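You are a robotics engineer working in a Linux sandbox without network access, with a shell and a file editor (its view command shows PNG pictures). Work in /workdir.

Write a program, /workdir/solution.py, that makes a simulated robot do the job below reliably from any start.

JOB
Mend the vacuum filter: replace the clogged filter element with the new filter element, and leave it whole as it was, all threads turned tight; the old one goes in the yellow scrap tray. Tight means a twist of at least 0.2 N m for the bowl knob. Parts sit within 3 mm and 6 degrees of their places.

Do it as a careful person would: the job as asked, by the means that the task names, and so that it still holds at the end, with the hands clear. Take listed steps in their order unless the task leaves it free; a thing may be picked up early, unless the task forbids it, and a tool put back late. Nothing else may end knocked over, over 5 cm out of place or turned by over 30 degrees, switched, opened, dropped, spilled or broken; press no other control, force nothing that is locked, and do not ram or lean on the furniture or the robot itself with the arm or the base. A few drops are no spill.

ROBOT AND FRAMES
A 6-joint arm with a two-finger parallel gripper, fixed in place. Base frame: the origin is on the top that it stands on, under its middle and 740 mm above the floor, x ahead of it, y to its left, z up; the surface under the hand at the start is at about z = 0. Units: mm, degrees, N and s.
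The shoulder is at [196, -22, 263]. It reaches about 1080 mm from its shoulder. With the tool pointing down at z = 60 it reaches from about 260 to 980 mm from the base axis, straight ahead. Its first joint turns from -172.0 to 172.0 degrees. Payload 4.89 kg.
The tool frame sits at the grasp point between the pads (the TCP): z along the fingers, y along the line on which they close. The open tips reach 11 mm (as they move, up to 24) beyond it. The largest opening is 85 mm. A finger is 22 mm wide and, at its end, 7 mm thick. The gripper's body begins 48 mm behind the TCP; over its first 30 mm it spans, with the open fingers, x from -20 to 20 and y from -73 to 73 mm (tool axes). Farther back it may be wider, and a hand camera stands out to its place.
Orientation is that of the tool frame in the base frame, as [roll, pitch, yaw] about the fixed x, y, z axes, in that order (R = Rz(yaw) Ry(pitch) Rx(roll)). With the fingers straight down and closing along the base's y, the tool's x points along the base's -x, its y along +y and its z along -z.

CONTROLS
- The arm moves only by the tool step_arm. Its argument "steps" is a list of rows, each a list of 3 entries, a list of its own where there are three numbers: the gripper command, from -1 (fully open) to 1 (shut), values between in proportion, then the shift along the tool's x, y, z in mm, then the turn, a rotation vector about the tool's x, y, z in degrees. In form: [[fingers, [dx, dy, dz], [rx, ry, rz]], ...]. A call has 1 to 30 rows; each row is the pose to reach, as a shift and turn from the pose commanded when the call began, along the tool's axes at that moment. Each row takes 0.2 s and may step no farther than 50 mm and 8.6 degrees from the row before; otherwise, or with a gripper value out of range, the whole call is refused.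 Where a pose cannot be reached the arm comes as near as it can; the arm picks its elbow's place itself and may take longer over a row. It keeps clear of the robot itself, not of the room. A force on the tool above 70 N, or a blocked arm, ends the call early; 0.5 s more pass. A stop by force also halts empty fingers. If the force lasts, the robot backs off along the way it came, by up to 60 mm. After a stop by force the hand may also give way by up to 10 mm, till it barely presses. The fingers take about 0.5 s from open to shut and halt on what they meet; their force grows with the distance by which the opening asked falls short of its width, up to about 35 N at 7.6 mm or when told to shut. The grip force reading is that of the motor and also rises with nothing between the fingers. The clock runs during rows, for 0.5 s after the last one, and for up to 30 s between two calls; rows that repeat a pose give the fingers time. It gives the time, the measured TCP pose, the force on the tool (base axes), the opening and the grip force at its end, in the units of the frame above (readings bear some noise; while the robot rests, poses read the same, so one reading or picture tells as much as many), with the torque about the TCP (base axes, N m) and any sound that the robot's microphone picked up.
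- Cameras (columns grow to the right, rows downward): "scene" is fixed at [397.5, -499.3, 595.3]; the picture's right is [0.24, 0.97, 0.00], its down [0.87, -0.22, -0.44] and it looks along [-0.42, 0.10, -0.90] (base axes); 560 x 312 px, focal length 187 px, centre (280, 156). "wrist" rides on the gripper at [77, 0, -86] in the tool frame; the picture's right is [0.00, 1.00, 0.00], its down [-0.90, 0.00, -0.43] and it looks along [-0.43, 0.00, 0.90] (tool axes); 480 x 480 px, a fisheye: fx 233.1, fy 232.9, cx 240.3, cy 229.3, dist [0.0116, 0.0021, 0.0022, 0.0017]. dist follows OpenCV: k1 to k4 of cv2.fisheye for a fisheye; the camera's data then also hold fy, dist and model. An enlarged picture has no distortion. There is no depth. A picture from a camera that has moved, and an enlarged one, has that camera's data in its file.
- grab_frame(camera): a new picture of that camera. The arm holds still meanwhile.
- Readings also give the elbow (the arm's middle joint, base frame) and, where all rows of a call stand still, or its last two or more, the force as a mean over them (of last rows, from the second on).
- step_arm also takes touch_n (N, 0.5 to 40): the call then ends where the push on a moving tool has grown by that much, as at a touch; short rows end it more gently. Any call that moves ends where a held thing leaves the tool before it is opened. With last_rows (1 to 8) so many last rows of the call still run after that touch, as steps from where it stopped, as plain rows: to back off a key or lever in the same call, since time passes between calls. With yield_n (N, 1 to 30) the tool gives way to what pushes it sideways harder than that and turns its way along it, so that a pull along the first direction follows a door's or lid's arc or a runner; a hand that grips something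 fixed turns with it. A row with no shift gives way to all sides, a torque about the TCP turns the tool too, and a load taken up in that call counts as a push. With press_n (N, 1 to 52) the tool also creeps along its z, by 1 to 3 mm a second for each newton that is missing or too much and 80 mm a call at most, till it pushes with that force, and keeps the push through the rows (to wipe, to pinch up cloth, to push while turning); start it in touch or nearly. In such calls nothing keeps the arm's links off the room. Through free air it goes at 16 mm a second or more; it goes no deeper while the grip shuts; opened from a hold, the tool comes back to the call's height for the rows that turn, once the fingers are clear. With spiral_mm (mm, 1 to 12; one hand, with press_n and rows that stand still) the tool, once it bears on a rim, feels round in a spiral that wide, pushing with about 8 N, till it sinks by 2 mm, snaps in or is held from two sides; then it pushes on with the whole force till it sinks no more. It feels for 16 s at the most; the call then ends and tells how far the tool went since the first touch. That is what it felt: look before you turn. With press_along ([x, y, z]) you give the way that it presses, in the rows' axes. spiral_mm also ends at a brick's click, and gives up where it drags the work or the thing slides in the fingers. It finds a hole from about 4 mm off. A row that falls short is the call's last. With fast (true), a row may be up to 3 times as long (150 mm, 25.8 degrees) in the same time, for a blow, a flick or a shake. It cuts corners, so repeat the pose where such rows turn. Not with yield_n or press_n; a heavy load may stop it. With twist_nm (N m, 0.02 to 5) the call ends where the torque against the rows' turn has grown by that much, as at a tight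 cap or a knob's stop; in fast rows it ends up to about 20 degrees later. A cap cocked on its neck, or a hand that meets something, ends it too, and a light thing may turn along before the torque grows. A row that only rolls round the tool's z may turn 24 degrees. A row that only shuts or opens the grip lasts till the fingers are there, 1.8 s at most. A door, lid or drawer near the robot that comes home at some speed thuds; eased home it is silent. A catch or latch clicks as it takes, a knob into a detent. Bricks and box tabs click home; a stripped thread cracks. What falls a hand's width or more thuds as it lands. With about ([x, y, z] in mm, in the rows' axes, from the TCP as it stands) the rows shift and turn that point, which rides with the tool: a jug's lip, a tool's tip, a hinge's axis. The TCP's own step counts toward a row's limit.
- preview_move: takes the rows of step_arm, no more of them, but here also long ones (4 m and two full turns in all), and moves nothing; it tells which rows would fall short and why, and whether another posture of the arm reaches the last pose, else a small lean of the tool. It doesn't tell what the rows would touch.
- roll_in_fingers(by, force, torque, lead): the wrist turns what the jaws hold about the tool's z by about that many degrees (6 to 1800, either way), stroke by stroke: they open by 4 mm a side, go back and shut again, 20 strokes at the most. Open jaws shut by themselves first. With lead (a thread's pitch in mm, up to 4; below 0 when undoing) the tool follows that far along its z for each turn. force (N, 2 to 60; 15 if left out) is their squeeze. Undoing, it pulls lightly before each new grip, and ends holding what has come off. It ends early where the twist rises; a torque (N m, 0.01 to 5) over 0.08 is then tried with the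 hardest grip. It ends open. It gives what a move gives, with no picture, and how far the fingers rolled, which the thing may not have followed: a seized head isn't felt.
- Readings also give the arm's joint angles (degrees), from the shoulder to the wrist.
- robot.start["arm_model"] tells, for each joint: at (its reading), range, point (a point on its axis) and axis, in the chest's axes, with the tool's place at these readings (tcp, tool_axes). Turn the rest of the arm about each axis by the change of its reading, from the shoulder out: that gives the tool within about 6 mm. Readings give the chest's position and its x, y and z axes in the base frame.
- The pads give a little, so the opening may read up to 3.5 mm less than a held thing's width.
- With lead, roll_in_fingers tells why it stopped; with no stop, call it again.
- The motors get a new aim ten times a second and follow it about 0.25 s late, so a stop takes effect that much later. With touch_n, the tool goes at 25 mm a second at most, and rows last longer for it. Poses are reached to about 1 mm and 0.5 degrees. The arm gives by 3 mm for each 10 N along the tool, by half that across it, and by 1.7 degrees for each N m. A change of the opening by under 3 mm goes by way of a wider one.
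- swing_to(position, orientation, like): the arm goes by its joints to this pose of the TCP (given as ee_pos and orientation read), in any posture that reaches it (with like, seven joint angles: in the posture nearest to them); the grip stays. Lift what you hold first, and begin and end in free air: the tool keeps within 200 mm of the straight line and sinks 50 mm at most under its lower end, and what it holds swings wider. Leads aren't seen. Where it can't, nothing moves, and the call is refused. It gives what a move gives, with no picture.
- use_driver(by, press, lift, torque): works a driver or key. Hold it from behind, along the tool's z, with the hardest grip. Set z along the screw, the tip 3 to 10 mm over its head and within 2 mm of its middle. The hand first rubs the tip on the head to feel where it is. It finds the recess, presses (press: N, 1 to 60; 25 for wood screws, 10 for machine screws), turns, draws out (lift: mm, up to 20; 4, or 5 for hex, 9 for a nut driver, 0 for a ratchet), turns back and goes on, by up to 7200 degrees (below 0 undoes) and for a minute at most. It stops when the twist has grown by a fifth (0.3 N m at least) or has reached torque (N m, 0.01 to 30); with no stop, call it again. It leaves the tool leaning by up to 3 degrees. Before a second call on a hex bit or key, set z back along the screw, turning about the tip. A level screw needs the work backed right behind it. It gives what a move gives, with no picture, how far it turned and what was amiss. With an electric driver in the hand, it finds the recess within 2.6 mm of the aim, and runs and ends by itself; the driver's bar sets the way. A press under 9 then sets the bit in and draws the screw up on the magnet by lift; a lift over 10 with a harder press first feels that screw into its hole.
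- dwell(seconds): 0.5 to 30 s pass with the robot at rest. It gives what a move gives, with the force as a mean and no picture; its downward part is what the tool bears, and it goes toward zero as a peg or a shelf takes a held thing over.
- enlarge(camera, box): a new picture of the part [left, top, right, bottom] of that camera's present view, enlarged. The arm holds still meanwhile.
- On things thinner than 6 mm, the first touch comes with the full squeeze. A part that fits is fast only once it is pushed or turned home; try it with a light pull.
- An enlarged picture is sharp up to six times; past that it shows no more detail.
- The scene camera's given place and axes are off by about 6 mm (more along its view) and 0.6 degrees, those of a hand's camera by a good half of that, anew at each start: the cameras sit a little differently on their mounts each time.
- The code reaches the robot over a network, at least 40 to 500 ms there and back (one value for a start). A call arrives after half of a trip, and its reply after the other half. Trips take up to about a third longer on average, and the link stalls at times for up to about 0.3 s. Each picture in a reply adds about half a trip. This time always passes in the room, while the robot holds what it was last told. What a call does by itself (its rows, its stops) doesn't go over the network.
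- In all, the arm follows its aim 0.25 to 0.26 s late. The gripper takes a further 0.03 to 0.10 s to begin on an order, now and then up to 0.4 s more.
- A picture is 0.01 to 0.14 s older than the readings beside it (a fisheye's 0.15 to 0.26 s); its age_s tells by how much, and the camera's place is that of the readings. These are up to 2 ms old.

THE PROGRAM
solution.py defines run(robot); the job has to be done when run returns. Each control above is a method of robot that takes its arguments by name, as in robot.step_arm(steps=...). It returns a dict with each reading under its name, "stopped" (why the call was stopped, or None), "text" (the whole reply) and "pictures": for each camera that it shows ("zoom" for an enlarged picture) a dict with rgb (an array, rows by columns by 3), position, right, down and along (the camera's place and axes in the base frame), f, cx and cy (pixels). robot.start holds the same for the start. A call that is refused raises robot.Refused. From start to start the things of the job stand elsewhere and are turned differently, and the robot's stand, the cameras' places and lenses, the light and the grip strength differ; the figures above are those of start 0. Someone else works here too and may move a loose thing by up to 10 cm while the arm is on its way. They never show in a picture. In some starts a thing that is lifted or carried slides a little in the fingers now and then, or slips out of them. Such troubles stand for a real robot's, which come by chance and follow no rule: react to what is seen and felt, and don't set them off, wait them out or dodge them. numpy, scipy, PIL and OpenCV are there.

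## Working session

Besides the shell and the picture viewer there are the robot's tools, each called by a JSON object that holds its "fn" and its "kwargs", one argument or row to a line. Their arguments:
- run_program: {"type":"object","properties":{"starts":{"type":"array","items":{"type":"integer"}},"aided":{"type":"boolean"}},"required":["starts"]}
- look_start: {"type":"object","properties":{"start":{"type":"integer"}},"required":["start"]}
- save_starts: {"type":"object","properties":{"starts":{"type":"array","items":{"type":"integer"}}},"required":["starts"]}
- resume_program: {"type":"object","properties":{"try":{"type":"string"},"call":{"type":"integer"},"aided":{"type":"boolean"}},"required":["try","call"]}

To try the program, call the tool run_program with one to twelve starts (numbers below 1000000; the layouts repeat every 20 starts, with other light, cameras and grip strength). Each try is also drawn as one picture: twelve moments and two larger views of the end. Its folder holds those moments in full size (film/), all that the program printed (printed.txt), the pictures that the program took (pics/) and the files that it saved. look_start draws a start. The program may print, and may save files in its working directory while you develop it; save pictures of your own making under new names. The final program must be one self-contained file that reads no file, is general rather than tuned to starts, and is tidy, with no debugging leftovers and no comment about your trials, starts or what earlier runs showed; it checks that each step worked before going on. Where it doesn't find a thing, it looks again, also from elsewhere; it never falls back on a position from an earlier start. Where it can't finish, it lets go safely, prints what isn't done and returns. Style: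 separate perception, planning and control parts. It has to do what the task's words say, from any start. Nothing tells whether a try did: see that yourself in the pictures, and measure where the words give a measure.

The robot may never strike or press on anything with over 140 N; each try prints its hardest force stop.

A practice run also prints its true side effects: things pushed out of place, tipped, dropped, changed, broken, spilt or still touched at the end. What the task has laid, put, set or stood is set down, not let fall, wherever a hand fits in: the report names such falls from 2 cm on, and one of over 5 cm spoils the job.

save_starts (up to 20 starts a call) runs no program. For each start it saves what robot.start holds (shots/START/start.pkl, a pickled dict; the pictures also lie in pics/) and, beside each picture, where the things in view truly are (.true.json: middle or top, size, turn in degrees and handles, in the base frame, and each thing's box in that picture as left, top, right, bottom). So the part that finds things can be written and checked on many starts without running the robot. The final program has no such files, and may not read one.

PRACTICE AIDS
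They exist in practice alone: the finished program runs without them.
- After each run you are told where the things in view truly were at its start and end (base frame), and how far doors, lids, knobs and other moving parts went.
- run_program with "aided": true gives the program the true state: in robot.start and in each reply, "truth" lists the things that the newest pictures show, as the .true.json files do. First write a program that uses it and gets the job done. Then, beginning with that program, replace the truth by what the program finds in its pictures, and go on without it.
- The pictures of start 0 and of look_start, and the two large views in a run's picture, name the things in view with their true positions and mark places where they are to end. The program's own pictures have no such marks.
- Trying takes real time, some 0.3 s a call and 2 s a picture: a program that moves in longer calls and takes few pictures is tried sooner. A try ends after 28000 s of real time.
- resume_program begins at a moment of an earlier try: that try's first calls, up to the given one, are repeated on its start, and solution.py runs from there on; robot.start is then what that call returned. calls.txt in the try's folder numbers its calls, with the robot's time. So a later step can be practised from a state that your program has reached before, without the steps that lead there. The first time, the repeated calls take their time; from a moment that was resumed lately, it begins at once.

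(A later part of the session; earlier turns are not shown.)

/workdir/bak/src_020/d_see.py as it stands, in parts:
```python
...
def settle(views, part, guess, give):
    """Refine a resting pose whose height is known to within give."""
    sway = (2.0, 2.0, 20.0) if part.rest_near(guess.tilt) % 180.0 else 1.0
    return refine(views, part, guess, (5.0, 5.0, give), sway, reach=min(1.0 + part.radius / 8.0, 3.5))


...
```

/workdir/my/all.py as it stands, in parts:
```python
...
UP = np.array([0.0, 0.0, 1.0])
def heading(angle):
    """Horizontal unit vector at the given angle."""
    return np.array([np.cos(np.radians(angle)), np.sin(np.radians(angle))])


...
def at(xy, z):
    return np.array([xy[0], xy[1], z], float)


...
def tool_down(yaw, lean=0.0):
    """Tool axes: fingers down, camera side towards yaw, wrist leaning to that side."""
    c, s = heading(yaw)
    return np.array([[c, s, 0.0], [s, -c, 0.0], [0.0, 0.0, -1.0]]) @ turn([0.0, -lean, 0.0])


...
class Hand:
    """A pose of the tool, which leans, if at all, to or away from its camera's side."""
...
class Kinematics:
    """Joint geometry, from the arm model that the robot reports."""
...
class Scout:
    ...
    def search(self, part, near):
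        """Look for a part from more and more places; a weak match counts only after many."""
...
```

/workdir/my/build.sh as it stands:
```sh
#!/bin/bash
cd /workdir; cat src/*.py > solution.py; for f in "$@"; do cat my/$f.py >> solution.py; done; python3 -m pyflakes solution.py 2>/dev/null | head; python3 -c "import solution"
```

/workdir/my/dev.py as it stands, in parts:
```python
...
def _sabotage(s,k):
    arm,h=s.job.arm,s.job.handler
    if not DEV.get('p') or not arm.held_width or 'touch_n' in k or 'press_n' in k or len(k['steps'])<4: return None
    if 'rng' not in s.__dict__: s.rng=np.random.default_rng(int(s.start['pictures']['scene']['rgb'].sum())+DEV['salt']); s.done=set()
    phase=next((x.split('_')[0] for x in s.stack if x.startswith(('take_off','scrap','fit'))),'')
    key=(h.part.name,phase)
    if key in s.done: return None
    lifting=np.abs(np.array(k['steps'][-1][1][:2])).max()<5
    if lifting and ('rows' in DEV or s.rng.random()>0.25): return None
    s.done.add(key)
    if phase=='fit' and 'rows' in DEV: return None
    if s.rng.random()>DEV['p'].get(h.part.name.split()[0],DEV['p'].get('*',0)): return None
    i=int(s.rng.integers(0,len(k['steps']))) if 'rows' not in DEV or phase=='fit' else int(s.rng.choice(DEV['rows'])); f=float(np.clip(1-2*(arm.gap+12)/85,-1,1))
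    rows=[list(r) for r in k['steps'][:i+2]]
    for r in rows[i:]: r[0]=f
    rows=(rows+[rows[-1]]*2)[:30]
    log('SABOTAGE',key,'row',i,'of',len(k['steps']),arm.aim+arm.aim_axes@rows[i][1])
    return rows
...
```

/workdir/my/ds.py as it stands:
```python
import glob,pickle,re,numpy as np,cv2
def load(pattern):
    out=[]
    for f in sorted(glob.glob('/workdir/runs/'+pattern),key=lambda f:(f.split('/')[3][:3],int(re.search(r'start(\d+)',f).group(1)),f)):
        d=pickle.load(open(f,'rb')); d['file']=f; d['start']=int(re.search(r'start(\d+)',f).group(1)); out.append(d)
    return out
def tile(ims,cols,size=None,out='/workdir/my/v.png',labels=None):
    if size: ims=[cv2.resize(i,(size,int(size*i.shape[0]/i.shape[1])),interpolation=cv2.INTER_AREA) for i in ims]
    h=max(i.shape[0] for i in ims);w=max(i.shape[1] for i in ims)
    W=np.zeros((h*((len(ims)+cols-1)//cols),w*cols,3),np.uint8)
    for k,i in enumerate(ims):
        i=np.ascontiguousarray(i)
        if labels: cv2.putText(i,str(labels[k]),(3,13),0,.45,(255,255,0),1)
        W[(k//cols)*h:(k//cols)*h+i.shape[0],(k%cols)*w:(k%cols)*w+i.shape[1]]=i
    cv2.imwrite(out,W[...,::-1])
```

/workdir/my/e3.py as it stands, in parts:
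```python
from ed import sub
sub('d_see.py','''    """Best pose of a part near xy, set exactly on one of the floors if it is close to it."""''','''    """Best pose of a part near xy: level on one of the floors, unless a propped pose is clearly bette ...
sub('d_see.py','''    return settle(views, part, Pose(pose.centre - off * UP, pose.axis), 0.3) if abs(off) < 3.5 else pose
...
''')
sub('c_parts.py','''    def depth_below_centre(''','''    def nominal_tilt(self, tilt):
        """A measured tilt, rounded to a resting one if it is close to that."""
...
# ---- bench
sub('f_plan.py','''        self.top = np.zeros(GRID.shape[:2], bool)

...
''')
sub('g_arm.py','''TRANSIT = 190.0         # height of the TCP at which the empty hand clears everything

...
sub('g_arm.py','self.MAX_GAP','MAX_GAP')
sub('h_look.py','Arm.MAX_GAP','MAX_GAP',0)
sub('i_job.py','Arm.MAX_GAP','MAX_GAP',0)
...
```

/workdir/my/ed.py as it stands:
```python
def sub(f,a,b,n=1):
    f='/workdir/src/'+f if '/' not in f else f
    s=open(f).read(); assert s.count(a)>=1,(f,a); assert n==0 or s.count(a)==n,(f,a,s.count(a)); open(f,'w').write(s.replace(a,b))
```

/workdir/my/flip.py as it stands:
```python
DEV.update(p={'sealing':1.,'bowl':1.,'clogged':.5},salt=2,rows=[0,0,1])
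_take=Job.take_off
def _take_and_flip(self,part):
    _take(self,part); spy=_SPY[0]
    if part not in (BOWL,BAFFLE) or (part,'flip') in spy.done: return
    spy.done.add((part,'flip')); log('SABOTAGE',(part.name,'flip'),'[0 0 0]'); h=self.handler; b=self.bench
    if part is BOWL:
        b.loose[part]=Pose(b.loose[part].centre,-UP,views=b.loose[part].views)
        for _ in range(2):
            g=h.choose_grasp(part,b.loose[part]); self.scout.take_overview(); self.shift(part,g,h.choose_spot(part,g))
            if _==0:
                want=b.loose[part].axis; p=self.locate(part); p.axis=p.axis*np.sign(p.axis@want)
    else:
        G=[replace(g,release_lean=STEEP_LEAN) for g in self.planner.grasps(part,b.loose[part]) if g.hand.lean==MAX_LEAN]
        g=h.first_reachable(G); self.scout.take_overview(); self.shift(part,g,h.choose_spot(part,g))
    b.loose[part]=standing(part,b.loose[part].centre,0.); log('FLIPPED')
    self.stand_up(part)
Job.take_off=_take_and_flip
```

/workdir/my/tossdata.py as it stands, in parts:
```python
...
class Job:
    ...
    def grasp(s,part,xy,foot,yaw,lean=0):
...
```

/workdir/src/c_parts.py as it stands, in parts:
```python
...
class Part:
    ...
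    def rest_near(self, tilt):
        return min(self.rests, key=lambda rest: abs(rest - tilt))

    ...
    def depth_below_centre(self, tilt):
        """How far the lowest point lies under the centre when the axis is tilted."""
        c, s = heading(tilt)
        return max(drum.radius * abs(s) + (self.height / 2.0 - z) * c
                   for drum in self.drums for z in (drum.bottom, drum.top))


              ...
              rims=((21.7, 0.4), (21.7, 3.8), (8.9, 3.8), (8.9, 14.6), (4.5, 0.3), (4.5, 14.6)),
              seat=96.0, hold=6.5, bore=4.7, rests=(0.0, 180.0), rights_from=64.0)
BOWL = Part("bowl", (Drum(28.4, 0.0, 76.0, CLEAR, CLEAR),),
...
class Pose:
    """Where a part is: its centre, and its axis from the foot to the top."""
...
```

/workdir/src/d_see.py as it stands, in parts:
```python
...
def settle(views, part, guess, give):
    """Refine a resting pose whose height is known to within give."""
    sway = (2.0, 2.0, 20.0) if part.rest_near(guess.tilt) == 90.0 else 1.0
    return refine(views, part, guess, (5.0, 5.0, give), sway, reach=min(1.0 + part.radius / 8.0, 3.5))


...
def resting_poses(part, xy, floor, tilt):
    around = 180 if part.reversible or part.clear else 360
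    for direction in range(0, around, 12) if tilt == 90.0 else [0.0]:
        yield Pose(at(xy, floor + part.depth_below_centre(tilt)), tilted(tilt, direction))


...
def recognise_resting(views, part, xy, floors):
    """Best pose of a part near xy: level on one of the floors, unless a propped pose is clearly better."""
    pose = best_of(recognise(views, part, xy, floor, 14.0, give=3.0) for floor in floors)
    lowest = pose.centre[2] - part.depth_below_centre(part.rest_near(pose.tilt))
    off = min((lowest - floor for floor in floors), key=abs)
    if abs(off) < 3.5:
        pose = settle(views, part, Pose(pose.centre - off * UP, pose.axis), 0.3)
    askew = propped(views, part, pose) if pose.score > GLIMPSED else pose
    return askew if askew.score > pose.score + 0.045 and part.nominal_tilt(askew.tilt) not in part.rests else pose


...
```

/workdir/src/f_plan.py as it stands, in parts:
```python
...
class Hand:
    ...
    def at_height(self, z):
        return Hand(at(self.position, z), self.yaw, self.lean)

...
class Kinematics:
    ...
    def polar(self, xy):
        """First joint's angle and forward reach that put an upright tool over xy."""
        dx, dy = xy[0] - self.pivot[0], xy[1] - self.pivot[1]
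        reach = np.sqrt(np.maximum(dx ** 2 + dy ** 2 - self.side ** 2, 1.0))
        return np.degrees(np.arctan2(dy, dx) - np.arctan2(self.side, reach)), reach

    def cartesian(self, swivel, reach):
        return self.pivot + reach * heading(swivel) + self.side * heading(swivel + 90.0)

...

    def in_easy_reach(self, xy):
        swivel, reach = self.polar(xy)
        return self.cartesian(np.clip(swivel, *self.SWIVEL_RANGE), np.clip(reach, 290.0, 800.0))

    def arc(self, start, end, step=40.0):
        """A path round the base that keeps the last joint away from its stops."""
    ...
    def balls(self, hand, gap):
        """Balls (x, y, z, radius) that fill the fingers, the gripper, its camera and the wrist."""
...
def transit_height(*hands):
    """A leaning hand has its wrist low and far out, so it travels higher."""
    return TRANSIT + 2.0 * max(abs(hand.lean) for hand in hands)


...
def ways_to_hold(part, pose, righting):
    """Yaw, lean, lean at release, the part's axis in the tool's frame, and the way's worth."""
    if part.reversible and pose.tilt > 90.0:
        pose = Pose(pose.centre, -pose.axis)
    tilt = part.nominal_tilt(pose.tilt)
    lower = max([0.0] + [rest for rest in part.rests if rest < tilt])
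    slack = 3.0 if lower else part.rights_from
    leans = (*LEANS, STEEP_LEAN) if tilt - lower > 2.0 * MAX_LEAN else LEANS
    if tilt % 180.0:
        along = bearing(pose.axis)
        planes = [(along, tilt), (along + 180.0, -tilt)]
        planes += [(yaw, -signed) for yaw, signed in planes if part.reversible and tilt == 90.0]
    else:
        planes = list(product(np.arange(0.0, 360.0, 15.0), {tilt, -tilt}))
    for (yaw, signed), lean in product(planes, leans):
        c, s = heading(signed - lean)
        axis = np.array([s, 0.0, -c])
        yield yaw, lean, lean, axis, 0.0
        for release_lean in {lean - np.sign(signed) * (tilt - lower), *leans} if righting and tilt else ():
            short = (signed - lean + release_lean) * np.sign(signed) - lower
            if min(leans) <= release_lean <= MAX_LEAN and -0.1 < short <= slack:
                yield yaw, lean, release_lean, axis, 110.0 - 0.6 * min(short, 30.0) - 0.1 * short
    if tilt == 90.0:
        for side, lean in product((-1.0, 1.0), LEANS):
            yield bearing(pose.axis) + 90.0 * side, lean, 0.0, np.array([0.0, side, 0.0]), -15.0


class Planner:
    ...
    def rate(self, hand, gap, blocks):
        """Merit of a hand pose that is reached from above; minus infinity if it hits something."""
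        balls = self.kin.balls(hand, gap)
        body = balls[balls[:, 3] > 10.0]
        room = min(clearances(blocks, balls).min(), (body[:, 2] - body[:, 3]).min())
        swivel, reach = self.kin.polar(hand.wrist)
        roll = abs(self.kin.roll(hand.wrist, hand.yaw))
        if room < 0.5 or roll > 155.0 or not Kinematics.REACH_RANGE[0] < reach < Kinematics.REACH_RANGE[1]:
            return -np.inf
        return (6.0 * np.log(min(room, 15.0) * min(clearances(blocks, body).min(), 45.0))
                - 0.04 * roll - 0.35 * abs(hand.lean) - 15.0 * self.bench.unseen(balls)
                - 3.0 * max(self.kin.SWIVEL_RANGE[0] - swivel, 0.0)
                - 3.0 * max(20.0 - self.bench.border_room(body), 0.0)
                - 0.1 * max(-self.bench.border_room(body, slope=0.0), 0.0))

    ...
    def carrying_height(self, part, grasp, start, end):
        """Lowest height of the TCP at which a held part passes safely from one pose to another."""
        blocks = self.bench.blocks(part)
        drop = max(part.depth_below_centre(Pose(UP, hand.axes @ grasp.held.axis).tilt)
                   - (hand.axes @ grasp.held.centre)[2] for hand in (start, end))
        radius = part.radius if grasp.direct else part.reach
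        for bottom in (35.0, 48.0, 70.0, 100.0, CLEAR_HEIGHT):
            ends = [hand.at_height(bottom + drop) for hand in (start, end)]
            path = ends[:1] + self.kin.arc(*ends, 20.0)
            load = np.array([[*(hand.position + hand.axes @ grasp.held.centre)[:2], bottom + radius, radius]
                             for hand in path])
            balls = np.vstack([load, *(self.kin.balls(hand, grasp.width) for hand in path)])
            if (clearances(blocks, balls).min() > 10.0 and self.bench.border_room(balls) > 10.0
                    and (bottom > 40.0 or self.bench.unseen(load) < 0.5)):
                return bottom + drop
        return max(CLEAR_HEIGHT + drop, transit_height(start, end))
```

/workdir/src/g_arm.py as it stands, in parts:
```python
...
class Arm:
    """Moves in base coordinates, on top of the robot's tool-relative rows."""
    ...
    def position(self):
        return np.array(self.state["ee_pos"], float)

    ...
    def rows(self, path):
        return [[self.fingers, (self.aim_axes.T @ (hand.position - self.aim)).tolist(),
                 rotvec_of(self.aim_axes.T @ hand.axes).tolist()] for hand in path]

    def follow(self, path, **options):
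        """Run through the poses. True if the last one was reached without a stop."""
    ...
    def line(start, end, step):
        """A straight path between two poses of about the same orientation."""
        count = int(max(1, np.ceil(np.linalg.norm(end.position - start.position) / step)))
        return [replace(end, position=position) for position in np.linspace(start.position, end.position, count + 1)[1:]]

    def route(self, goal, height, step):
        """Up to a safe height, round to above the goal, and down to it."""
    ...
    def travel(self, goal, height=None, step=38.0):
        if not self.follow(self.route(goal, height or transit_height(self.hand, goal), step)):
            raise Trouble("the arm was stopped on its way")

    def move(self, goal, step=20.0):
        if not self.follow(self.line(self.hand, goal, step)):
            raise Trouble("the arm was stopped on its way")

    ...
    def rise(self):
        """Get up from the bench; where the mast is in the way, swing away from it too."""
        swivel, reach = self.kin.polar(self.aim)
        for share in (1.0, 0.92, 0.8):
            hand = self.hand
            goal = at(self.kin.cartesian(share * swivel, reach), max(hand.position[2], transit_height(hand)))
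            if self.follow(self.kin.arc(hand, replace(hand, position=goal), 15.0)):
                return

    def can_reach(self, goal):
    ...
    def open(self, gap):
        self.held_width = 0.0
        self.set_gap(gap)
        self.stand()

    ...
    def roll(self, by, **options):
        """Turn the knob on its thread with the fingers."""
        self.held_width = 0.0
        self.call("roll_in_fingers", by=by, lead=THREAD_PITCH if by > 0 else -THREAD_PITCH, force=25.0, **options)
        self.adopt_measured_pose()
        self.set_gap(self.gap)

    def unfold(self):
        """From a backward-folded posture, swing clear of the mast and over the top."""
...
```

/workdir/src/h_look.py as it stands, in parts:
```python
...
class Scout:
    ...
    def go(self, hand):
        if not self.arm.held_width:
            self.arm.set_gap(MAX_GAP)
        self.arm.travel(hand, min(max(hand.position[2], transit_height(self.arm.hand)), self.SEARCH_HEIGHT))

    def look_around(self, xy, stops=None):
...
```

{"fn": "run_program", "kwargs": {
  "starts": [5,12,19,22],
  "aided": true
}}

```text
start 5: the program ran to its end; ended at 492 s after 183 calls; force stops 0; side effects: none; picture: runs/021_start5/film.png
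truly, at the start (base frame, mm): filter head middle [116.0, -480.0, 72.0], turned -91.0 degrees; new filter element middle [220.0, -441.0, 28.0], turned 124.0 degrees; baffle plate middle [116.0, -480.0, 104.0], turned -91.0 degrees; filter bowl middle [116.0, -480.0, 78.0], turned -91.0 degrees; sealing ring middle [116.0, -480.0, 122.0], turned -91.0 degrees; bowl knob middle [116.0, -480.0, 137.0], turned -91.0 degrees; clogged filter element middle [116.0, -480.0, 68.0], turned -91.0 degrees; yellow scrap tray top [197.0, -703.0, 4.0], turned -93.0 degrees; scrap tray middle [197.0, -703.0, 18.0], turned -93.0 degrees
truly, at the end (base frame, mm): filter head middle [116.0, -479.0, 72.0], turned -91.0 degrees; new filter element middle [220.0, -441.0, 28.0], turned 124.0 degrees; baffle plate middle [117.0, -479.0, 104.0], turned -91.0 degrees; filter bowl middle [58.0, -754.0, 38.0], turned 78.0 degrees; sealing ring middle [13.0, -642.0, 6.0], turned -161.0 degrees; bowl knob middle [239.0, -540.0, 9.0], turned -51.0 degrees; clogged filter element middle [117.0, -479.0, 68.0], turned -91.0 degrees; yellow scrap tray top [197.0, -703.0, 4.0], turned -93.0 degrees; scrap tray middle [197.0, -703.0, 18.0], turned -93.0 degrees
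Stopped because the arm was stopped on its way. Not done: take off the bowl; take off the baffle plate; set the clogged element in the scrap tray; fit the new element; fit the baffle plate; fit the bowl; fit the sealing ring; fit and tighten the knob.

start 12: the program ran to its end; ended at 1056 s after 406 calls; force stops 0; side effects: vf scrap was pushed out of place; picture: runs/021_start12/film.png
truly, at the start (base frame, mm): filter head middle [111.0, -525.0, 72.0], turned -85.0 degrees; new filter element middle [218.0, -439.0, 28.0], turned -69.0 degrees; baffle plate middle [111.0, -525.0, 104.0], turned -85.0 degrees; filter bowl middle [111.0, -525.0, 78.0], turned -85.0 degrees; bowl knob middle [111.0, -525.0, 137.0], turned -85.0 degrees; clogged filter element middle [111.0, -525.0, 68.0], turned -85.0 degrees; yellow scrap tray top [147.0, -728.0, 4.0], turned -113.0 degrees; filter parts tray middle [166.0, -253.0, 10.0], turned -85.0 degrees; filter leaflet middle [428.0, -538.0, 133.0], turned -95.0 degrees
truly, at the end (base frame, mm): filter head middle [112.0, -523.0, 72.0], turned -84.0 degrees; new filter element middle [111.0, -523.0, 68.0], turned -63.0 degrees; baffle plate middle [111.0, -523.0, 104.0], turned -15.0 degrees; filter bowl middle [111.0, -523.0, 78.0], turned 108.0 degrees; sealing ring middle [111.0, -523.0, 122.0], turned -52.0 degrees; bowl knob middle [112.0, -523.0, 137.0], turned -100.0 degrees; clogged filter element middle [103.0, -793.0, 32.0], turned -98.0 degrees; yellow scrap tray top [100.0, -793.0, 4.0], turned -104.0 degrees; filter leaflet middle [428.0, -538.0, 133.0], turned -95.0 degrees; scrap tray middle [100.0, -793.0, 18.0], turned -104.0 degrees; filter parts tray middle [166.0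, -253.0, 10.0], turned -85.0 degrees
The filter has its new element, the knob is tight, and the old element is in the scrap tray.

start 19: the program ran to its end; ended at 1047 s after 387 calls; force stops 0; side effects: none; picture: runs/021_start19/film.png
truly, at the start (base frame, mm): filter head middle [149.0, -531.0, 72.0], turned -85.0 degrees; new filter element middle [199.0, -407.0, 28.0], turned -10.0 degrees; baffle plate middle [149.0, -531.0, 104.0], turned -85.0 degrees; filter bowl middle [149.0, -531.0, 78.0], turned -85.0 degrees; sealing ring middle [149.0, -531.0, 122.0], turned -85.0 degrees; bowl knob middle [149.0, -531.0, 137.0], turned -85.0 degrees; clogged filter element middle [149.0, -531.0, 68.0], turned -85.0 degrees; yellow scrap tray top [146.0, -741.0, 4.0], turned -115.0 degrees
truly, at the end (base frame, mm): filter head middle [148.0, -530.0, 72.0], turned -86.0 degrees; new filter element middle [148.0, -530.0, 68.0], turned -30.0 degrees; baffle plate middle [148.0, -530.0, 104.0], turned -165.0 degrees; filter bowl middle [149.0, -530.0, 78.0], turned -17.0 degrees; sealing ring middle [148.0, -531.0, 122.0], turned -125.0 degrees; bowl knob middle [148.0, -530.0, 137.0], turned -113.0 degrees; clogged filter element middle [149.0, -742.0, 32.0], turned -78.0 degrees; yellow scrap tray top [146.0, -741.0, 4.0], turned -115.0 degrees; scrap tray middle [146.0, -741.0, 18.0], turned -115.0 degrees; filter leaflet middle [468.0, -474.0, 133.0], turned -90.0 degrees; filter parts tray middle [224.0, -254.0, 10.0], turned -90.0 degrees
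The filter has its new element, the knob is tight, and the old element is in the scrap tray.

start 22: the program ran to its end; ended at 1063 s after 388 calls; force stops 1, the hardest at 70 N; side effects: none; picture: runs/021_start22/film.png
truly, at the start (base frame, mm): filter head middle [436.0, -278.0, 72.0], turned -75.0 degrees; new filter element middle [367.0, -43.0, 34.0], turned -67.0 degrees; baffle plate middle [436.0, -278.0, 104.0], turned -75.0 degrees; filter bowl middle [436.0, -278.0, 78.0], turned -75.0 degrees; sealing ring middle [436.0, -278.0, 122.0], turned -75.0 degrees; bowl knob middle [436.0, -278.0, 137.0], turned -75.0 degrees; clogged filter element middle [436.0, -278.0, 68.0], turned -75.0 degrees; yellow scrap tray top [676.0, -329.0, 4.0], turned -61.0 degrees
truly, at the end (base frame, mm): filter head middle [435.0, -278.0, 72.0], turned -76.0 degrees; new filter element middle [435.0, -278.0, 68.0], turned -62.0 degrees; baffle plate middle [435.0, -277.0, 104.0], turned 7.0 degrees; filter bowl middle [435.0, -279.0, 78.0], turned -103.0 degrees; sealing ring middle [436.0, -278.0, 122.0], turned 27.0 degrees; bowl knob middle [435.0, -278.0, 137.0], turned -93.0 degrees; clogged filter element middle [677.0, -330.0, 32.0], turned -59.0 degrees; yellow scrap tray top [676.0, -329.0, 4.0], turned -61.0 degrees; scrap tray middle [676.0, -329.0, 18.0], turned -61.0 degrees; filter parts tray middle [317.0, -16.0, 10.0], turned -53.0 degrees; filter leaflet middle [713.0, -5.0, 133.0], turned -39.0 degrees
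The filter has its new element, the knob is tight, and the old element is in the scrap tray.
```

```bash
cd /workdir; python3 my/sum.py 021 | cut -c1-420; grep -n "on_rod bowl" runs/021_*/log.txt | cut -c10-130; n=$(grep -n '^!!.*stopped on its way' runs/021_start5/log.txt | head -1 | cut -d: -f1); sed -n "$((n-7)),$((n+8))p" runs/021_start5/log.txt | cut -c1-300
```

```text
021_start5 spirals 0 ['END 492.4 real 415']
start12/log.txt:92:<<< on_rod bowl -> P[ 111.1 -523.3   77. ] t0 s0.38 err[ 0.1  0.7 -1. ] true tilt 0 headerr[-0.2  0.3]
start12/log.txt:112:<<< on_rod bowl -> P[ 117.2 -528.1  104.9] t19 s0.43 err[-0.8 -0.1 -1.1] true tilt 20 headerr[-0.1  0
start12/log.txt:451:<<< on_rod bowl -> P[ 111.1 -523.4   77.1] t0 s0.43 err[ 0.1  0.6 -0.9] true tilt 0 headerr[-0.2  0.2
start19/log.txt:133:<<< on_rod bowl -> P[ 148.8 -530.8   76.5] t0 s0.36 err[ 0.8  0.2 -1.5] true tilt 0 headerr[-0.4 -0.1
start19/log.txt:153:<<< on_rod bowl -> P[ 150.6 -530.6  107.8] t2 s0.44 err[ 2.6  0.4 -2.2] true tilt 7 headerr[-0.4  0. 
start19/log.txt:199:<<< on_rod bowl -> None  headerr[-0.7 -0.3]
start19/log.txt:421:<<< on_rod bowl -> P[ 149.4 -531.1   76.6] t1 s0.38 err[ 0.4 -0.1 -1.4] true tilt 0 headerr[-0.5  0.1
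start22/log.txt:113:<<< on_rod bowl -> P[ 435.9 -277.7   77.3] t0 s0.39 err[-0.1  0.3 -0.7] true tilt 0 headerr[-0.2 -0.2
start22/log.txt:133:<<< on_rod bowl -> P[ 439.5 -283.8  106. ] t19 s0.36 err[-2.5 -0.8 -1. ] true tilt 19 headerr[-0.3 -0
start22/log.txt:434:<<< on_rod bowl -> P[ 435.8 -278.5   77.4] t1 s0.41 err[-0.2  0.5 -0.6] true tilt 0 headerr[-0.1 -0.2
start5/log.txt:92:<<< on_rod bowl -> P[ 116.3 -479.3   76.8] t1 s0.45 err[-0.7 -0.3 -1.2] true tilt 0 headerr[ 0.2 -0.4]
start5/log.txt:112:<<< on_rod bowl -> None  headerr[ 0.1 -0.5]
<<< recheck bowl -> P[  90.  -695.6   36.6] t180 s0.59 err[ 0.  -0.6 -1.4] true tilt 0
  #137 408.5 1  p[94.7, -696.5, 102.7] o[180.0, -45.4, 165.1] F[0.3, -0.7, 0.3] Tz-0.02 gap79.1 j7 -62.5 
  #138 411.8 13 {'touch_n': 5.0} p[95.3, -696.3, 41.6] o[180.0, -45.4, 165.1] F[0.0, 0.5, 0.2] Tz-0.01 gap79.1 j7 -62.5 
  #139 413.4 1  p[95.4, -696.4, 41.9] o[180.0, -45.4, 165.1] F[-0.04, 0.16, 0.1] Tz0.01 gap56.7 j7 -62.5 
<<< close_on bowl -> None held [ 0.  -0.   7.6] gap 56.7
SABOTAGE ('bowl', '') row 0 of 30 [  95.  -696.7   59.7]
  #141 416.4 1  p[94.1, -696.3, 78.9] o[180.0, -45.4, 165.1] F[0.19, -0.04, 0.4] Tz0.02 gap57.0 j7 -62.6 
!! 416.4 set_down Trouble('the arm was stopped on its way') 
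>> put_aside
  #142 preview ok
<<< choose_spot bowl -> L(H[  77.3 -840.    33.8] y0 l44 t90 m4) 
  #143 424.2 28  p[78.9, -840.3, 74.5] o[-179.7, 44.4, 0.5] F[-0.7, 0.2, -1.1] Tz0.0 gap55.8 j7 94.8 
  #144 426.0 29 {'touch_n': 3.0} p[78.6, -839.5, 66.1] o[-179.9, 44.6, 0.0] F[-0.1, 0.4, 0.4] Tz0.0 gap55.8 j7 95.3 stopped in row 5: TOUCH
  #145 427.1 1  p[78.7, -839.5, 66.0] o[-179.9, 44.6, 0.0] F[-0.25, -0.03, 0.24] Tz0.0 gap79.4 j7 95.3 
  #146 428.9 6  p[78.8, -840.3, 131.0] o[-179.9, 44.6, 0.0] F[-0.1, 0.5, -0.2] Tz0.01 gap79.4 j7 95.3 
<<< set_down -> None Traceback (most recent call last):
  File "/workdir/my/sum.py", line 8, in <module>
    if l.startswith('SABOTAGE'): m=re.match(r"SABOTAGE \('(\w+).*'(\w+)'\).*\[(.*)\]",l); out.append(f'\n    {i} DROP {m[1]} {m[2]} z{m[3].split()[-1]}:')
                                                                                                                       ~^^^
TypeError: 'NoneType' object is not subscriptable
```

```bash
cd /workdir; sed -i "s/.\*'(\\\\w+)'\\\\).\*/.*'(\\\\w*)'\\\\).*/" my/sum.py; python3 my/sum.py 021 | cut -c1-330; grep -n "passed its limit" runs/021_start22/log.txt | cut -c1-200;  grep -n "find_tray" runs/021_start12/log.txt | head -5
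```

```text
021_start5 spirals 0 ['END 492.4 real 415']
    
    66 DROP sealing take z187.7: found-sealing t0 s0.87 E1 tt180; 
    101 DROP bowl take z228.8: found-bowl t89 s0.57 E1 tt90; shift-bowl(30>-46) found-bowl t0 s0.61 E1 tt0; 
    154 DROP bowl flip z0: shift-bowl(-46>44) 
    168 DROP bowl  z59.7: [170 set_down:the arm was stopped on its way] aside found-bowl t90 s0.69 E1 tt90; shift-bowl(-30>46) [216 inspect:the arm was stopped on its way] [220 take_overview:the arm was stopped on its way] [224 take_overview:the arm was stopped on its way] [228 take_overview:the arm was stopped on its way]
021_start12 spirals 1 ['END 1056.1 real 798']
    
    66 DROP sealing take z188.5: found-sealing t0 s0.91 E1 tt0; 
    101 DROP bowl take z230.9: 
    133 DROP bowl flip z0: shift-bowl(-46>44) 
    156 DROP bowl  z66.4: [158 set_down:the arm was stopped on its way] aside found-bowl t90 s0.60 E1 tt90; shift-bowl(-46>44) 
    242 DROP baffle flip z0: shift-baffle(46>-74) found-baffle t151 s0.57 E5 tt141; shift-baffle(-18>-18) shift-baffle(18>-74) shift-baffle(-18>-18)
021_start19 spirals 1 ['END 1047.2 real 816']
    
    76 DROP sealing take z187.1: found-sealing t1 s0.88 E1 tt0; shift-sealing(9>9) [109 set_down:the part slipped out of the fingers] found-sealing t1 s0.89 E1 tt0; 
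    142 DROP bowl take z229.3: 
    174 DROP bowl flip z0: shift-bowl(-46>44) 
    188 DROP bowl  z71.9: found-bowl t1 s0.59 E1 tt0; 
    235 DROP baffle flip z0: shift-baffle(46>-74) found-baffle t152 s0.45 E3 tt141; shift-baffle(18>-74) found-baffle t1 s0.56 E2 tt0; [385 recheck:the bowl is no longer where it was] found-bowl t0 s0.56 E1 tt0;
021_start22 spirals 1 ['END 1062.9 real 827']
    
    66 DROP sealing take z187.7: found-sealing t0 s0.92 E4 tt180; shift-sealing(-18>-18) [95 FORCE] 
    122 DROP bowl take z229.9: 
    154 DROP bowl flip z0: shift-bowl(-46>44) 
    168 DROP bowl  z59.8: [170 set_down:the arm was stopped on its way] aside found-bowl t92 s0.59 E1 tt90; shift-bowl(46>-44) 
    245 DROP baffle flip z0: shift-baffle(46>-74) shift-baffle(46>-74) 
    311 DROP clogged scrap z225.8: shift-new(-46>-46)
96:  #82 322.8 1  p[197.8, -252.0, 26.4] o[179.9, -18.0, 105.0] F[-0.3, 0.23, 4.96] Tz-0.02 gap23.8 j7 -10.5 stops so far: 1, the hardest at 70 N | stopped in row 1: the force on the tool passed its l
334:<<< find_tray -> None 
352:<<< find_tray -> None 
```

```bash
cd /workdir; sed -n '205,222p' runs/021_start5/log.txt | grep -v "   rec " | cut -c1-290; echo; sed -n '78,98p' runs/021_start22/log.txt | grep -v "preview\|^  #.*j7 [-0-9.]* $" | cut -c1-220; cd my; python3 - <<'E'
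from ds import *
last=None
for d in load('021_start12/*.pkl'):
    t=d['truth'].get('yellow scrap tray')
    if t and t['top']!=last: print(d['file'].split('/')[-1],t['top'],t['yaw']); last=t['top']
E
```

```text
<<<< recheck bowl -> P[  47.8 -839.1   28.7] t90 s0.69 err[-0.2 -0.1 -0.3] true tilt 90
  #167 462.0 1  p[49.6, -839.4, 87.1] o[-180.0, -30.3, 178.5] F[0.2, -1.0, 0.9] Tz0.0 gap79.1 j7 -90.1 
  #168 464.9 11 {'touch_n': 5.0} p[50.2, -838.1, 34.3] o[179.9, -29.8, 178.6] F[-0.7, -0.3, -0.2] Tz0.02 gap79.1 j7 -90.2 
  #169 466.5 1  p[50.4, -838.3, 34.8] o[179.9, -29.8, 178.6] F[-0.11, 0.62, 1.75] Tz-0.03 gap56.1 j7 -90.2 
<<<< close_on bowl -> None held [-0.8 -0.   6.6] gap 56.1
  #170 473.4 30  p[51.4, -760.6, 88.6] o[-179.8, 33.8, -9.9] F[-0.4, -0.7, -0.4] Tz0.02 gap56.1 j7 101.1 
  #171 475.1 5  p[52.9, -747.1, 90.1] o[179.6, 45.2, -45.4] F[0.3, -0.7, -0.6] Tz-0.02 gap56.1 j7 143.8 
  #172 479.1 30 {'touch_n': 3.0} p[51.8, -748.2, 47.9] o[-179.9, 45.7, -45.0] F[-0.5, 0.7, 0.1] Tz0.01 gap56.1 j7 143.8 stopped in row 16: TOUCH
  #173 480.1 1  p[51.8, -748.2, 47.8] o[-179.9, 45.7, -45.0] F[0.18, -0.47, 0.49] Tz-0.01 gap79.4 j7 143.8 
  #174 482.2 7  p[52.5, -747.4, 127.9] o[-179.9, 45.6, -45.0] F[-1.1, 0.1, 0.4] Tz0.02 gap79.4 j7 143.8 
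<<<< set_down -> None 
  #175 483.9 27  p[52.0, -745.9, 272.3] o[179.8, 45.1, -45.0] F[-0.3, 0.0, -0.4] Tz0.01 gap84.9 j7 143.4 out of reach, approached as far as the arm can: row 5 (row 5: joint 3 at its end (1 is at the shoulder); short by 11.0 mm and 0.0 degrees)
!! 483.9 inspect Trouble('the arm was stopped on its way') 
  #176 484.9 1  p[51.7, -744.8, 278.6] o[179.7, 45.1, -45.0] F[-0.7, -0.1, -0.9] Tz-0.04 gap84.9 j7 143.4 
>> take_off bowl
  #177 485.9 22  p[51.7, -744.7, 278.7] o[179.7, 45.2, -45.0] F[0.1, 0.3, 0.1] Tz0.01 gap84.9 j7 143.4 out of reach, approached as far as the arm can: row 1 (row 1: joint 3 at its end (1 is at the shoulder); short by 37.0 mm and 0.0 degrees)
!! 485.9 take_overview Trouble('the arm was stopped on its way') 
  #178 487.5 1  p[51.5, -744.2, 279.9] o[179.7, 45.1, -45.0] F[-0.2, 0.2, -0.1] Tz-0.03 gap84.9 j7 143.4 

   rec 1 sealing ring [ 198. -255.] 0.0 P[ 196.  -254.1    4.1] t0 s0.81
   rec 2 sealing ring [ 196.  -254.1    4.1] 0.0 P[ 195.4 -253.7    2.5] t0 s0.92
   rec 2 sealing ring [ 196.  -254.1    4.1] 6.0 P[ 195.4 -253.6    3.7] t0 s0.91
<<<< inspect sealing ring -> P[ 195.4 -253.7    2.5] t0 s0.92 err[-1.6 -0.7 -3.5] true tilt 180
<<< search sealing ring -> P[ 195.4 -253.7    2.5] t0 s0.92 err[-1.6 -0.7 -3.5] true tilt 180
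<<< choose_grasp sealing ring -> G(H[ 194.7 -251.4   24.3] y105 l-18 held[-9.  0. 20.] w26/48 rl-18 shift m29) 
<<< take_overview -> None 
<<< choose_spot sealing ring -> L(H[ 298.3 -238.3   27.8] y135 l-18 t0 m54) 
>>> shift sealing ring G(H[ 194.7 -251.4   24.3] y105 l-18 held[-9.  0. 20.] w26/48 rl-18 shift m29) L(H[ 298.3 -238.3   27.8] y135 l-18 t0 m54)
<<<< recheck sealing ring -> P[ 197.2 -253.5    2.6] t0 s0.89 err[ 0.2 -0.5 -3.4] true tilt 180
  #82 322.8 1  p[197.8, -252.0, 26.4] o[179.9, -18.0, 105.0] F[-0.3, 0.23, 4.96] Tz-0.02 gap23.8 j7 -10.5 stops so far: 1, the hardest at 70 N | stopped in row 1: the force on the tool passed its limit at 70 N (the readi
<<<< close_on sealing ring -> None held [-8.5 -0.  22.2] gap 23.8
  #83 325.2 8  p[299.1, -239.7, 72.5] o[-179.8, -17.8, 135.0] F[-0.7, 1.0, 0.4] Tz-0.01 gap23.8 j7 -18.0 stops so far: 1, the hardest at 70 N
d002_find_filter.pkl [147.0, -728.0, 4.0] -113.0
d150_inspect_bowl.pkl [100.0, -793.0, 4.0] -104.0
```

```bash
cd /workdir; sed -n '135,172p' runs/021_start12/log.txt | grep -v "preview ok\|   rec " | sed 's/o\[[^]]*\] //; s/Tz[-0-9.]* //' | cut -c1-170
```

```text
<< choose_grasp bowl -> G(H[ 260.5 -627.4   42.6] y45 l-46 held[0. 0. 7.] w57/79 rl44 shift m129) 
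  #115 381.5 13  p[104.2, -563.7, 389.2] F[-0.6, 0.7, -0.3] gap85.2 j7 -0.1 
<< take_overview -> None 
  #117 preview SHORT would fall short: row 9, 10, 11, 12, 13, 14, 15, 16, 17 (row 9: the arm would meet the robot's body; short by 28.0 mm and 0.0 degrees; another postur
  #118 preview SHORT would fall short: row 8, 9, 10, 11, 12, 13, 14, 15, 16, 17, 18 (row 8: the arm would meet the robot's body; short by 23.0 mm and 7.0 degrees; another
  #119 preview SHORT would fall short: row 7, 8, 9, 10, 11, 12, 13, 14, 15, 16, 17 (row 7: the arm would meet the robot's body; short by 5.0 mm and 1.0 degrees; another p
  #120 preview SHORT would fall short: row 7, 8, 9, 10, 11, 12, 13, 14, 15, 16, 17 (row 7: the arm would meet the robot's body; short by 25.0 mm and 6.0 degrees; another 
  #121 preview SHORT would fall short: row 7, 8, 9, 10, 11, 12, 13, 14, 15, 16, 17, 18 (row 7: the arm would meet the robot's body; short by 20.0 mm and 5.0 degrees; anot
  #122 preview SHORT would fall short: row 7, 8, 9, 10, 11, 12, 13, 14, 15, 16, 17 (row 7: the arm would meet the robot's body; short by 16.0 mm and 4.0 degrees; another 
  #123 preview SHORT would fall short: row 8, 9, 10, 11, 12, 13, 14, 15, 16, 17, 18, 19, 20 (row 8: the arm would meet the robot's body; short by 4.0 mm and 2.0 degrees; 
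  #124 preview SHORT would fall short: row 10, 11, 12, 13, 14, 15, 16, 17, 18, 19, 20, 21, 22, 23, 24, 25 (row 10: the arm would meet the robot's body; short by 7.0 mm an
  #125 preview SHORT would fall short: row 6, 7, 8, 9, 10, 11, 12, 13, 14, 15, 16, 17, 18 (row 6: the arm would meet the robot's body; short by 12.0 mm and 3.0 degrees; a
<< choose_spot bowl -> L(H[  13.9 -712.5   33.4] y292 l44 t90 m-27) 
>> shift bowl G(H[ 260.5 -627.4   42.6] y45 l-46 held[0. 0. 7.] w57/79 rl44 shift m129) L(H[  13.9 -712.5   33.4] y292 l44 t90 m-27)
  #127 390.3 14  p[261.0, -627.3, 115.7] F[-0.7, 0.1, 0.2] gap79.1 j7 30.9 
<<< recheck bowl -> P[ 264.  -624.2   37.2] t180 s0.57 err[-0.   0.8 -0.8] true tilt 0
  #129 392.1 1  p[260.9, -627.0, 103.8] F[0.2, 0.4, -0.2] gap79.1 j7 31.3 
  #130 395.5 13 {'touch_n': 5.0} p[260.4, -627.4, 41.8] F[0.2, 0.1, 1.1] gap79.1 j7 31.3 
  #131 397.2 1  p[260.3, -627.5, 42.0] F[0.04, 0.24, 0.03] gap56.7 j7 31.1 
<<< close_on bowl -> None held [0.  0.  6.9] gap 56.7
SABOTAGE ('bowl', '') row 0 of 25 [ 260.4 -627.6   66.4]
  #133 400.5 1  p[260.2, -628.0, 90.8] F[0.02, -0.08, 0.03] gap56.3 j7 31.1 
!! 400.5 set_down Trouble('the arm was stopped on its way') 
>> put_aside
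  #134 preview SHORT would fall short: row 23, 24, 25, 26, 27, 28, 29, 30 (row 23: the arm would meet the robot's body; short by 55.0 mm and 0.0 degrees; another posture 
  #135 preview SHORT would fall short: row 20, 21, 22, 23, 24, 25, 26, 27, 28, 29, 30 (row 20: the arm would meet the robot's body; short by 9.0 mm and 4.0 degrees; anoth
  #136 preview SHORT would fall short: row 23, 24, 25, 26, 27, 28, 29, 30 (row 23: the arm would meet the robot's body; short by 55.0 mm and 1.0 degrees; another posture 
  #137 preview SHORT would fall short: row 21, 22, 23, 24, 25, 26, 27, 28, 29, 30 (row 21: the arm would meet the robot's body; short by 22.0 mm and 8.0 degrees; another 
  #138 preview SHORT would fall short: row 20, 21, 22, 23, 24, 25, 26, 27, 28, 29, 30 (row 20: the arm would meet the robot's body; short by 17.0 mm and 7.0 degrees; anot
  #139 preview SHORT would fall short: row 21, 22, 23, 24, 25 (row 21: the arm would meet the robot's body; short by 7.0 mm and 3.0 degrees; another posture of the arm re
  #140 preview SHORT would fall short: row 20, 21, 22, 23, 24, 25, 26, 27, 28, 29, 30 (row 20: the arm would meet the robot's body; short by 13.0 mm and 7.0 degrees; anot
  #141 preview SHORT would fall short: row 20, 21, 22, 23, 24, 25, 26, 27, 28, 29, 30 (row 20: the arm would meet the robot's body; short by 24.0 mm and 16.0 degrees; ano
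  #142 preview SHORT would fall short: row 20, 21, 22, 23, 24, 25, 26, 27, 28, 29, 30 (row 20: the arm would meet the robot's body; short by 24.0 mm and 9.0 degrees; anot
<<< choose_spot bowl -> L(H[  13.9 -712.5   33.4] y292 l44 t90 m-27) 
  #144 410.1 22  p[13.1, -711.4, 76.2] F[1.0, 0.0, 1.2] gap55.7 j7 157.3 
```

```bash
cd /workdir/my; cat > e4.py <<'E'
from ed import sub
sub('c_parts.py','rests=(0.0, 180.0), rights_from=64.0)','rests=(0.0, 141.0, 180.0), rights_from=64.0)')
sub('d_see.py','''    around = 180 if part.reversible or part.clear else 360
    for direction in range(0, around, 12) if tilt == 90.0 else [0.0]:
''','''    around = 180 if part.reversible or part.clear else 360
    for direction in range(0, around, 12 if tilt == 90.0 else 30) if tilt % 180.0 else [0.0]:
''')
sub('d_see.py','if part.rest_near(guess.tilt) == 90.0 else','if part.rest_near(guess.tilt) % 180.0 else')
sub('d_see.py','''    if abs(off) < 3.5:
''','''    if abs(off) < 3.5 or lowest < min(floors):
''')
sub('f_plan.py','''    lower = max([0.0] + [rest for rest in part.rests if rest < tilt])
''','''    lower = 90.0 if tilt > 90.0 and 90.0 in part.rests else 0.0
''')
sub('f_plan.py','''        drop = max(part.depth_below_centre(Pose(UP, hand.axes @ grasp.held.axis).tilt)
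                   - (hand.axes @ grasp.held.centre)[2] for hand in (start, end))
''','''        drop = max(part.depth_below_centre(Pose(UP, axes @ grasp.held.axis).tilt) - (axes @ grasp.held.centre)[2]
                   for axes in (tool_down(0.0, lean) for lean in np.linspace(start.lean, end.lean, 7)))
''')
sub('g_arm.py','''        """Get up from the bench; where the mast is in the way, swing away from it too."""
        swivel, reach = self.kin.polar(self.aim)
        for share in (1.0, 0.92, 0.8):
            hand = self.hand
            goal = at(self.kin.cartesian(share * swivel, reach), max(hand.position[2], transit_height(hand)))
            if self.follow(self.kin.arc(hand, replace(hand, position=goal), 15.0)):
                return
''','''        """Go straight up as far as the arm can, then set the hand upright where it is free to move."""
        start = self.hand
        height = max(start.position[2], transit_height(start))
        self.follow(self.line(start, start.at_height(height), 15.0))
        upright = self.kin.upright(self.kin.in_easy_reach(self.aim), height, self.kin.roll(self.aim, start.yaw))
        self.follow(self.kin.arc(self.hand, upright, 20.0))
''')
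sub('h_look.py','''        self.arm.travel(hand, min(max(hand.position[2], transit_height(self.arm.hand)), self.SEARCH_HEIGHT))
''','''        if abs(self.arm.hand.lean) > 5.0:
            self.arm.rise()
        self.arm.travel(hand, min(hand.position[2], self.SEARCH_HEIGHT))
''')
sub('/workdir/my/dev.py',"    key=(h.part.name,phase)\n","    key=(h.part.name,phase)\n    if not phase: return None\n")
E
python3 e4.py; cat > reach.py <<'E'
import re
def run(robot):
    arm=Arm(robot); arm.unfold(); kin=arm.kin; rng=np.random.default_rng(0); out=[]
    arm.travel(kin.upright(kin.cartesian(-60,500),390.),390.)
    for i in range(1100):
        xy=kin.cartesian(rng.uniform(-118,10),rng.uniform(250,880)); h=kin.upright(xy,35.,rng.uniform(-160,160)); h.lean=float(rng.choice([-74,-45.5,-45.5,-30,0,30,45.5,45.5]))
        if kin.balls(h,60.)[-8:,2].min()<45: continue
        path=arm.route(h,transit_height(h),30.); picks=np.unique(np.linspace(0,len(path)-1,30).round().astype(int))
        try: t=robot.preview_move(steps=arm.rows([path[i] for i in picks]))['text']
        except robot.Refused as e: t='REFUSED '+str(e)
        out.append((h.position,h.yaw,h.lean,t,np.array([path[i].position for i in picks])))
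    _pk.dump((robot.start['arm_model'],robot.start['chest position'],out),open('reach.pk','wb'))
E
./build.sh dev reach
```

```text
(no output)
```

{"fn": "run_program", "kwargs": {
  "starts": [12],
  "aided": true
}}

```text
start 12: the program ran to its end; ended at 317 s after 1067 calls; force stops 0; side effects: none; picture: runs/022_start12/film.png
truly, at the start (base frame, mm): filter head middle [111.0, -525.0, 72.0], turned -85.0 degrees; new filter element middle [218.0, -439.0, 28.0], turned -69.0 degrees; baffle plate middle [111.0, -525.0, 104.0], turned -85.0 degrees; filter bowl middle [111.0, -525.0, 78.0], turned -85.0 degrees; bowl knob middle [111.0, -525.0, 137.0], turned -85.0 degrees; clogged filter element middle [111.0, -525.0, 68.0], turned -85.0 degrees; yellow scrap tray top [147.0, -728.0, 4.0], turned -113.0 degrees; filter parts tray middle [166.0, -253.0, 10.0], turned -85.0 degrees; filter leaflet middle [428.0, -538.0, 133.0], turned -95.0 degrees
truly, at the end (base frame, mm): filter head middle [111.0, -525.0, 72.0], turned -85.0 degrees; new filter element middle [218.0, -439.0, 28.0], turned -69.0 degrees; baffle plate middle [111.0, -525.0, 104.0], turned -85.0 degrees; filter bowl middle [111.0, -525.0, 78.0], turned -85.0 degrees; sealing ring middle [111.0, -525.0, 122.0], turned -85.0 degrees; bowl knob middle [111.0, -525.0, 137.0], turned -85.0 degrees; clogged filter element middle [111.0, -525.0, 68.0], turned -85.0 degrees; yellow scrap tray top [147.0, -728.0, 4.0], turned -113.0 degrees; filter leaflet middle [428.0, -538.0, 133.0], turned -95.0 degrees
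```

```bash
cd /workdir/my; cat > t.py <<'E'
from P import *
import pickle,re
model,chest,out=pickle.load(open('/workdir/runs/022_start12/reach.pk','rb')); kin=Kinematics({'arm_model':model,'chest position':chest}); print(kin.pivot,kin.side)
im=np.full((400,1500,3),255,np.uint8); import collections; C=collections.Counter()
for p,yaw,lean,t,path in out:
    h=Hand(p,yaw,lean); sw,r=kin.polar(h.wrist); radial=-h.axes[:2,2]@heading(sw); side=-h.axes[:2,2]@heading(sw+90)
    m=re.search(r'fall short: row ([\d, ]+) \(row \d+: ([^;]*)',t); why=m[2][:22] if m else t[:7]; last=m and int(m[1].split(',')[-1])==len(path); C[why,bool(last)]+=1
    col=(0,170,0) if not m else ((255,0,0) if last else (255,170,0)) if 'body' in m[2] else (0,0,255) if last else (0,200,255)
    k=0 if radial<-.35 else 1 if radial<.35 else 2
    cv2.circle(im,(int(k*500+(sw+150)*2.6),int(400-r*.36)),3,col,-1)
for k in range(3):
    for s in(-120,-100,-80,-40,0): cv2.line(im,(int(k*500+(s+150)*2.6),0),(int(k*500+(s+150)*2.6),400),(180,180,180)); cv2.putText(im,str(s),(int(k*500+(s+150)*2.6),12),0,.4,(0,0,0))
for r in range(100,1100,200): cv2.line(im,(0,int(400-r*.36)),(1500,int(400-r*.36)),(200,200,200)); cv2.putText(im,str(r),(0,int(400-r*.36)),0,.4,(0,0,0))
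print(C); tile([im],1)
E
python3 t.py
```

```text
[59.8 -0.1] 133.96782
Counter({('every r', False): 801, ('the arm would meet the', True): 122, ('joint 3 at its end (1 ', True): 74, ('joint 6 at its end (1 ', True): 33, ('joint 3 at its end (1 ', False): 32, ('the arm would meet the', False): 3, ('the arm is stretched', False): 1})
```

View /workdir/my/v.png

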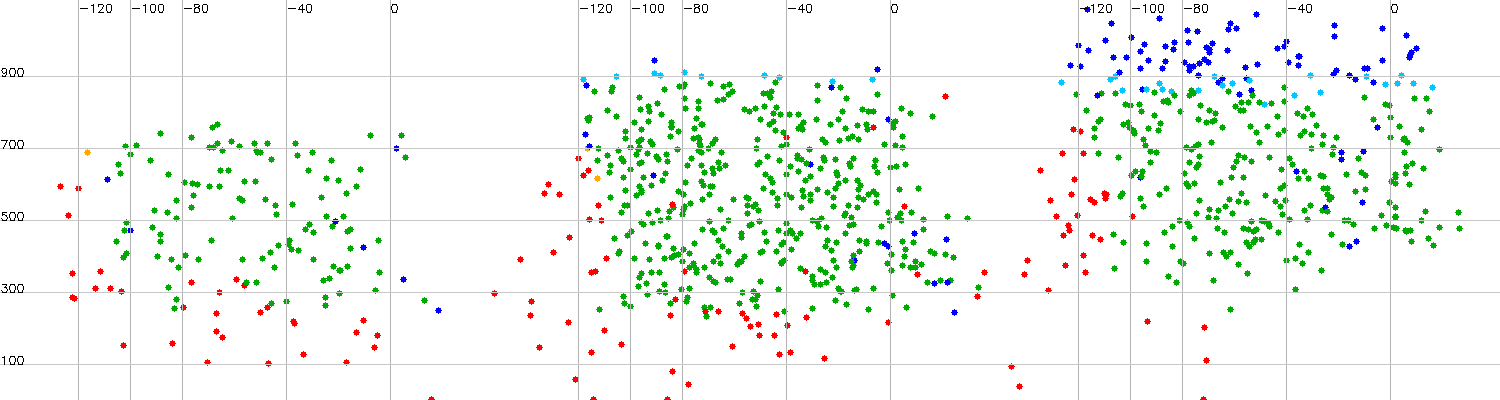

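```bash
cd /workdir/my; python3 - <<'E'
from ed import sub
sub('f_plan.py','''                - 3.0 * max(self.kin.SWIVEL_RANGE[0] - swivel, 0.0)
                - 3.0 * max(20.0''','''                - self.kin.strain(swivel, reach)
                - 3.0 * max(20.0''')
sub('f_plan.py','''    def in_easy_reach(self, xy):''','''    def strain(self, swivel, reach):
        """A cost that grows as the wrist gets near the mast, the base or the end of the arm's reach."""
        return (0.6 * max(self.SWIVEL_RANGE[0] + 2.0 - swivel, 0.0) ** 2
                + 0.25 * max(300.0 - reach, 0.0) + 0.5 * max(reach - 845.0, 0.0))

    def in_easy_reach(self, xy):''')
E
sed -i "s/salt=2,rows=\[0,0,1\]/salt=3,rows=[0,0,1]/; s/'clogged':.5/'clogged':.4/" flip.py; ./build.sh dev flip
```

```text
(no output)
```

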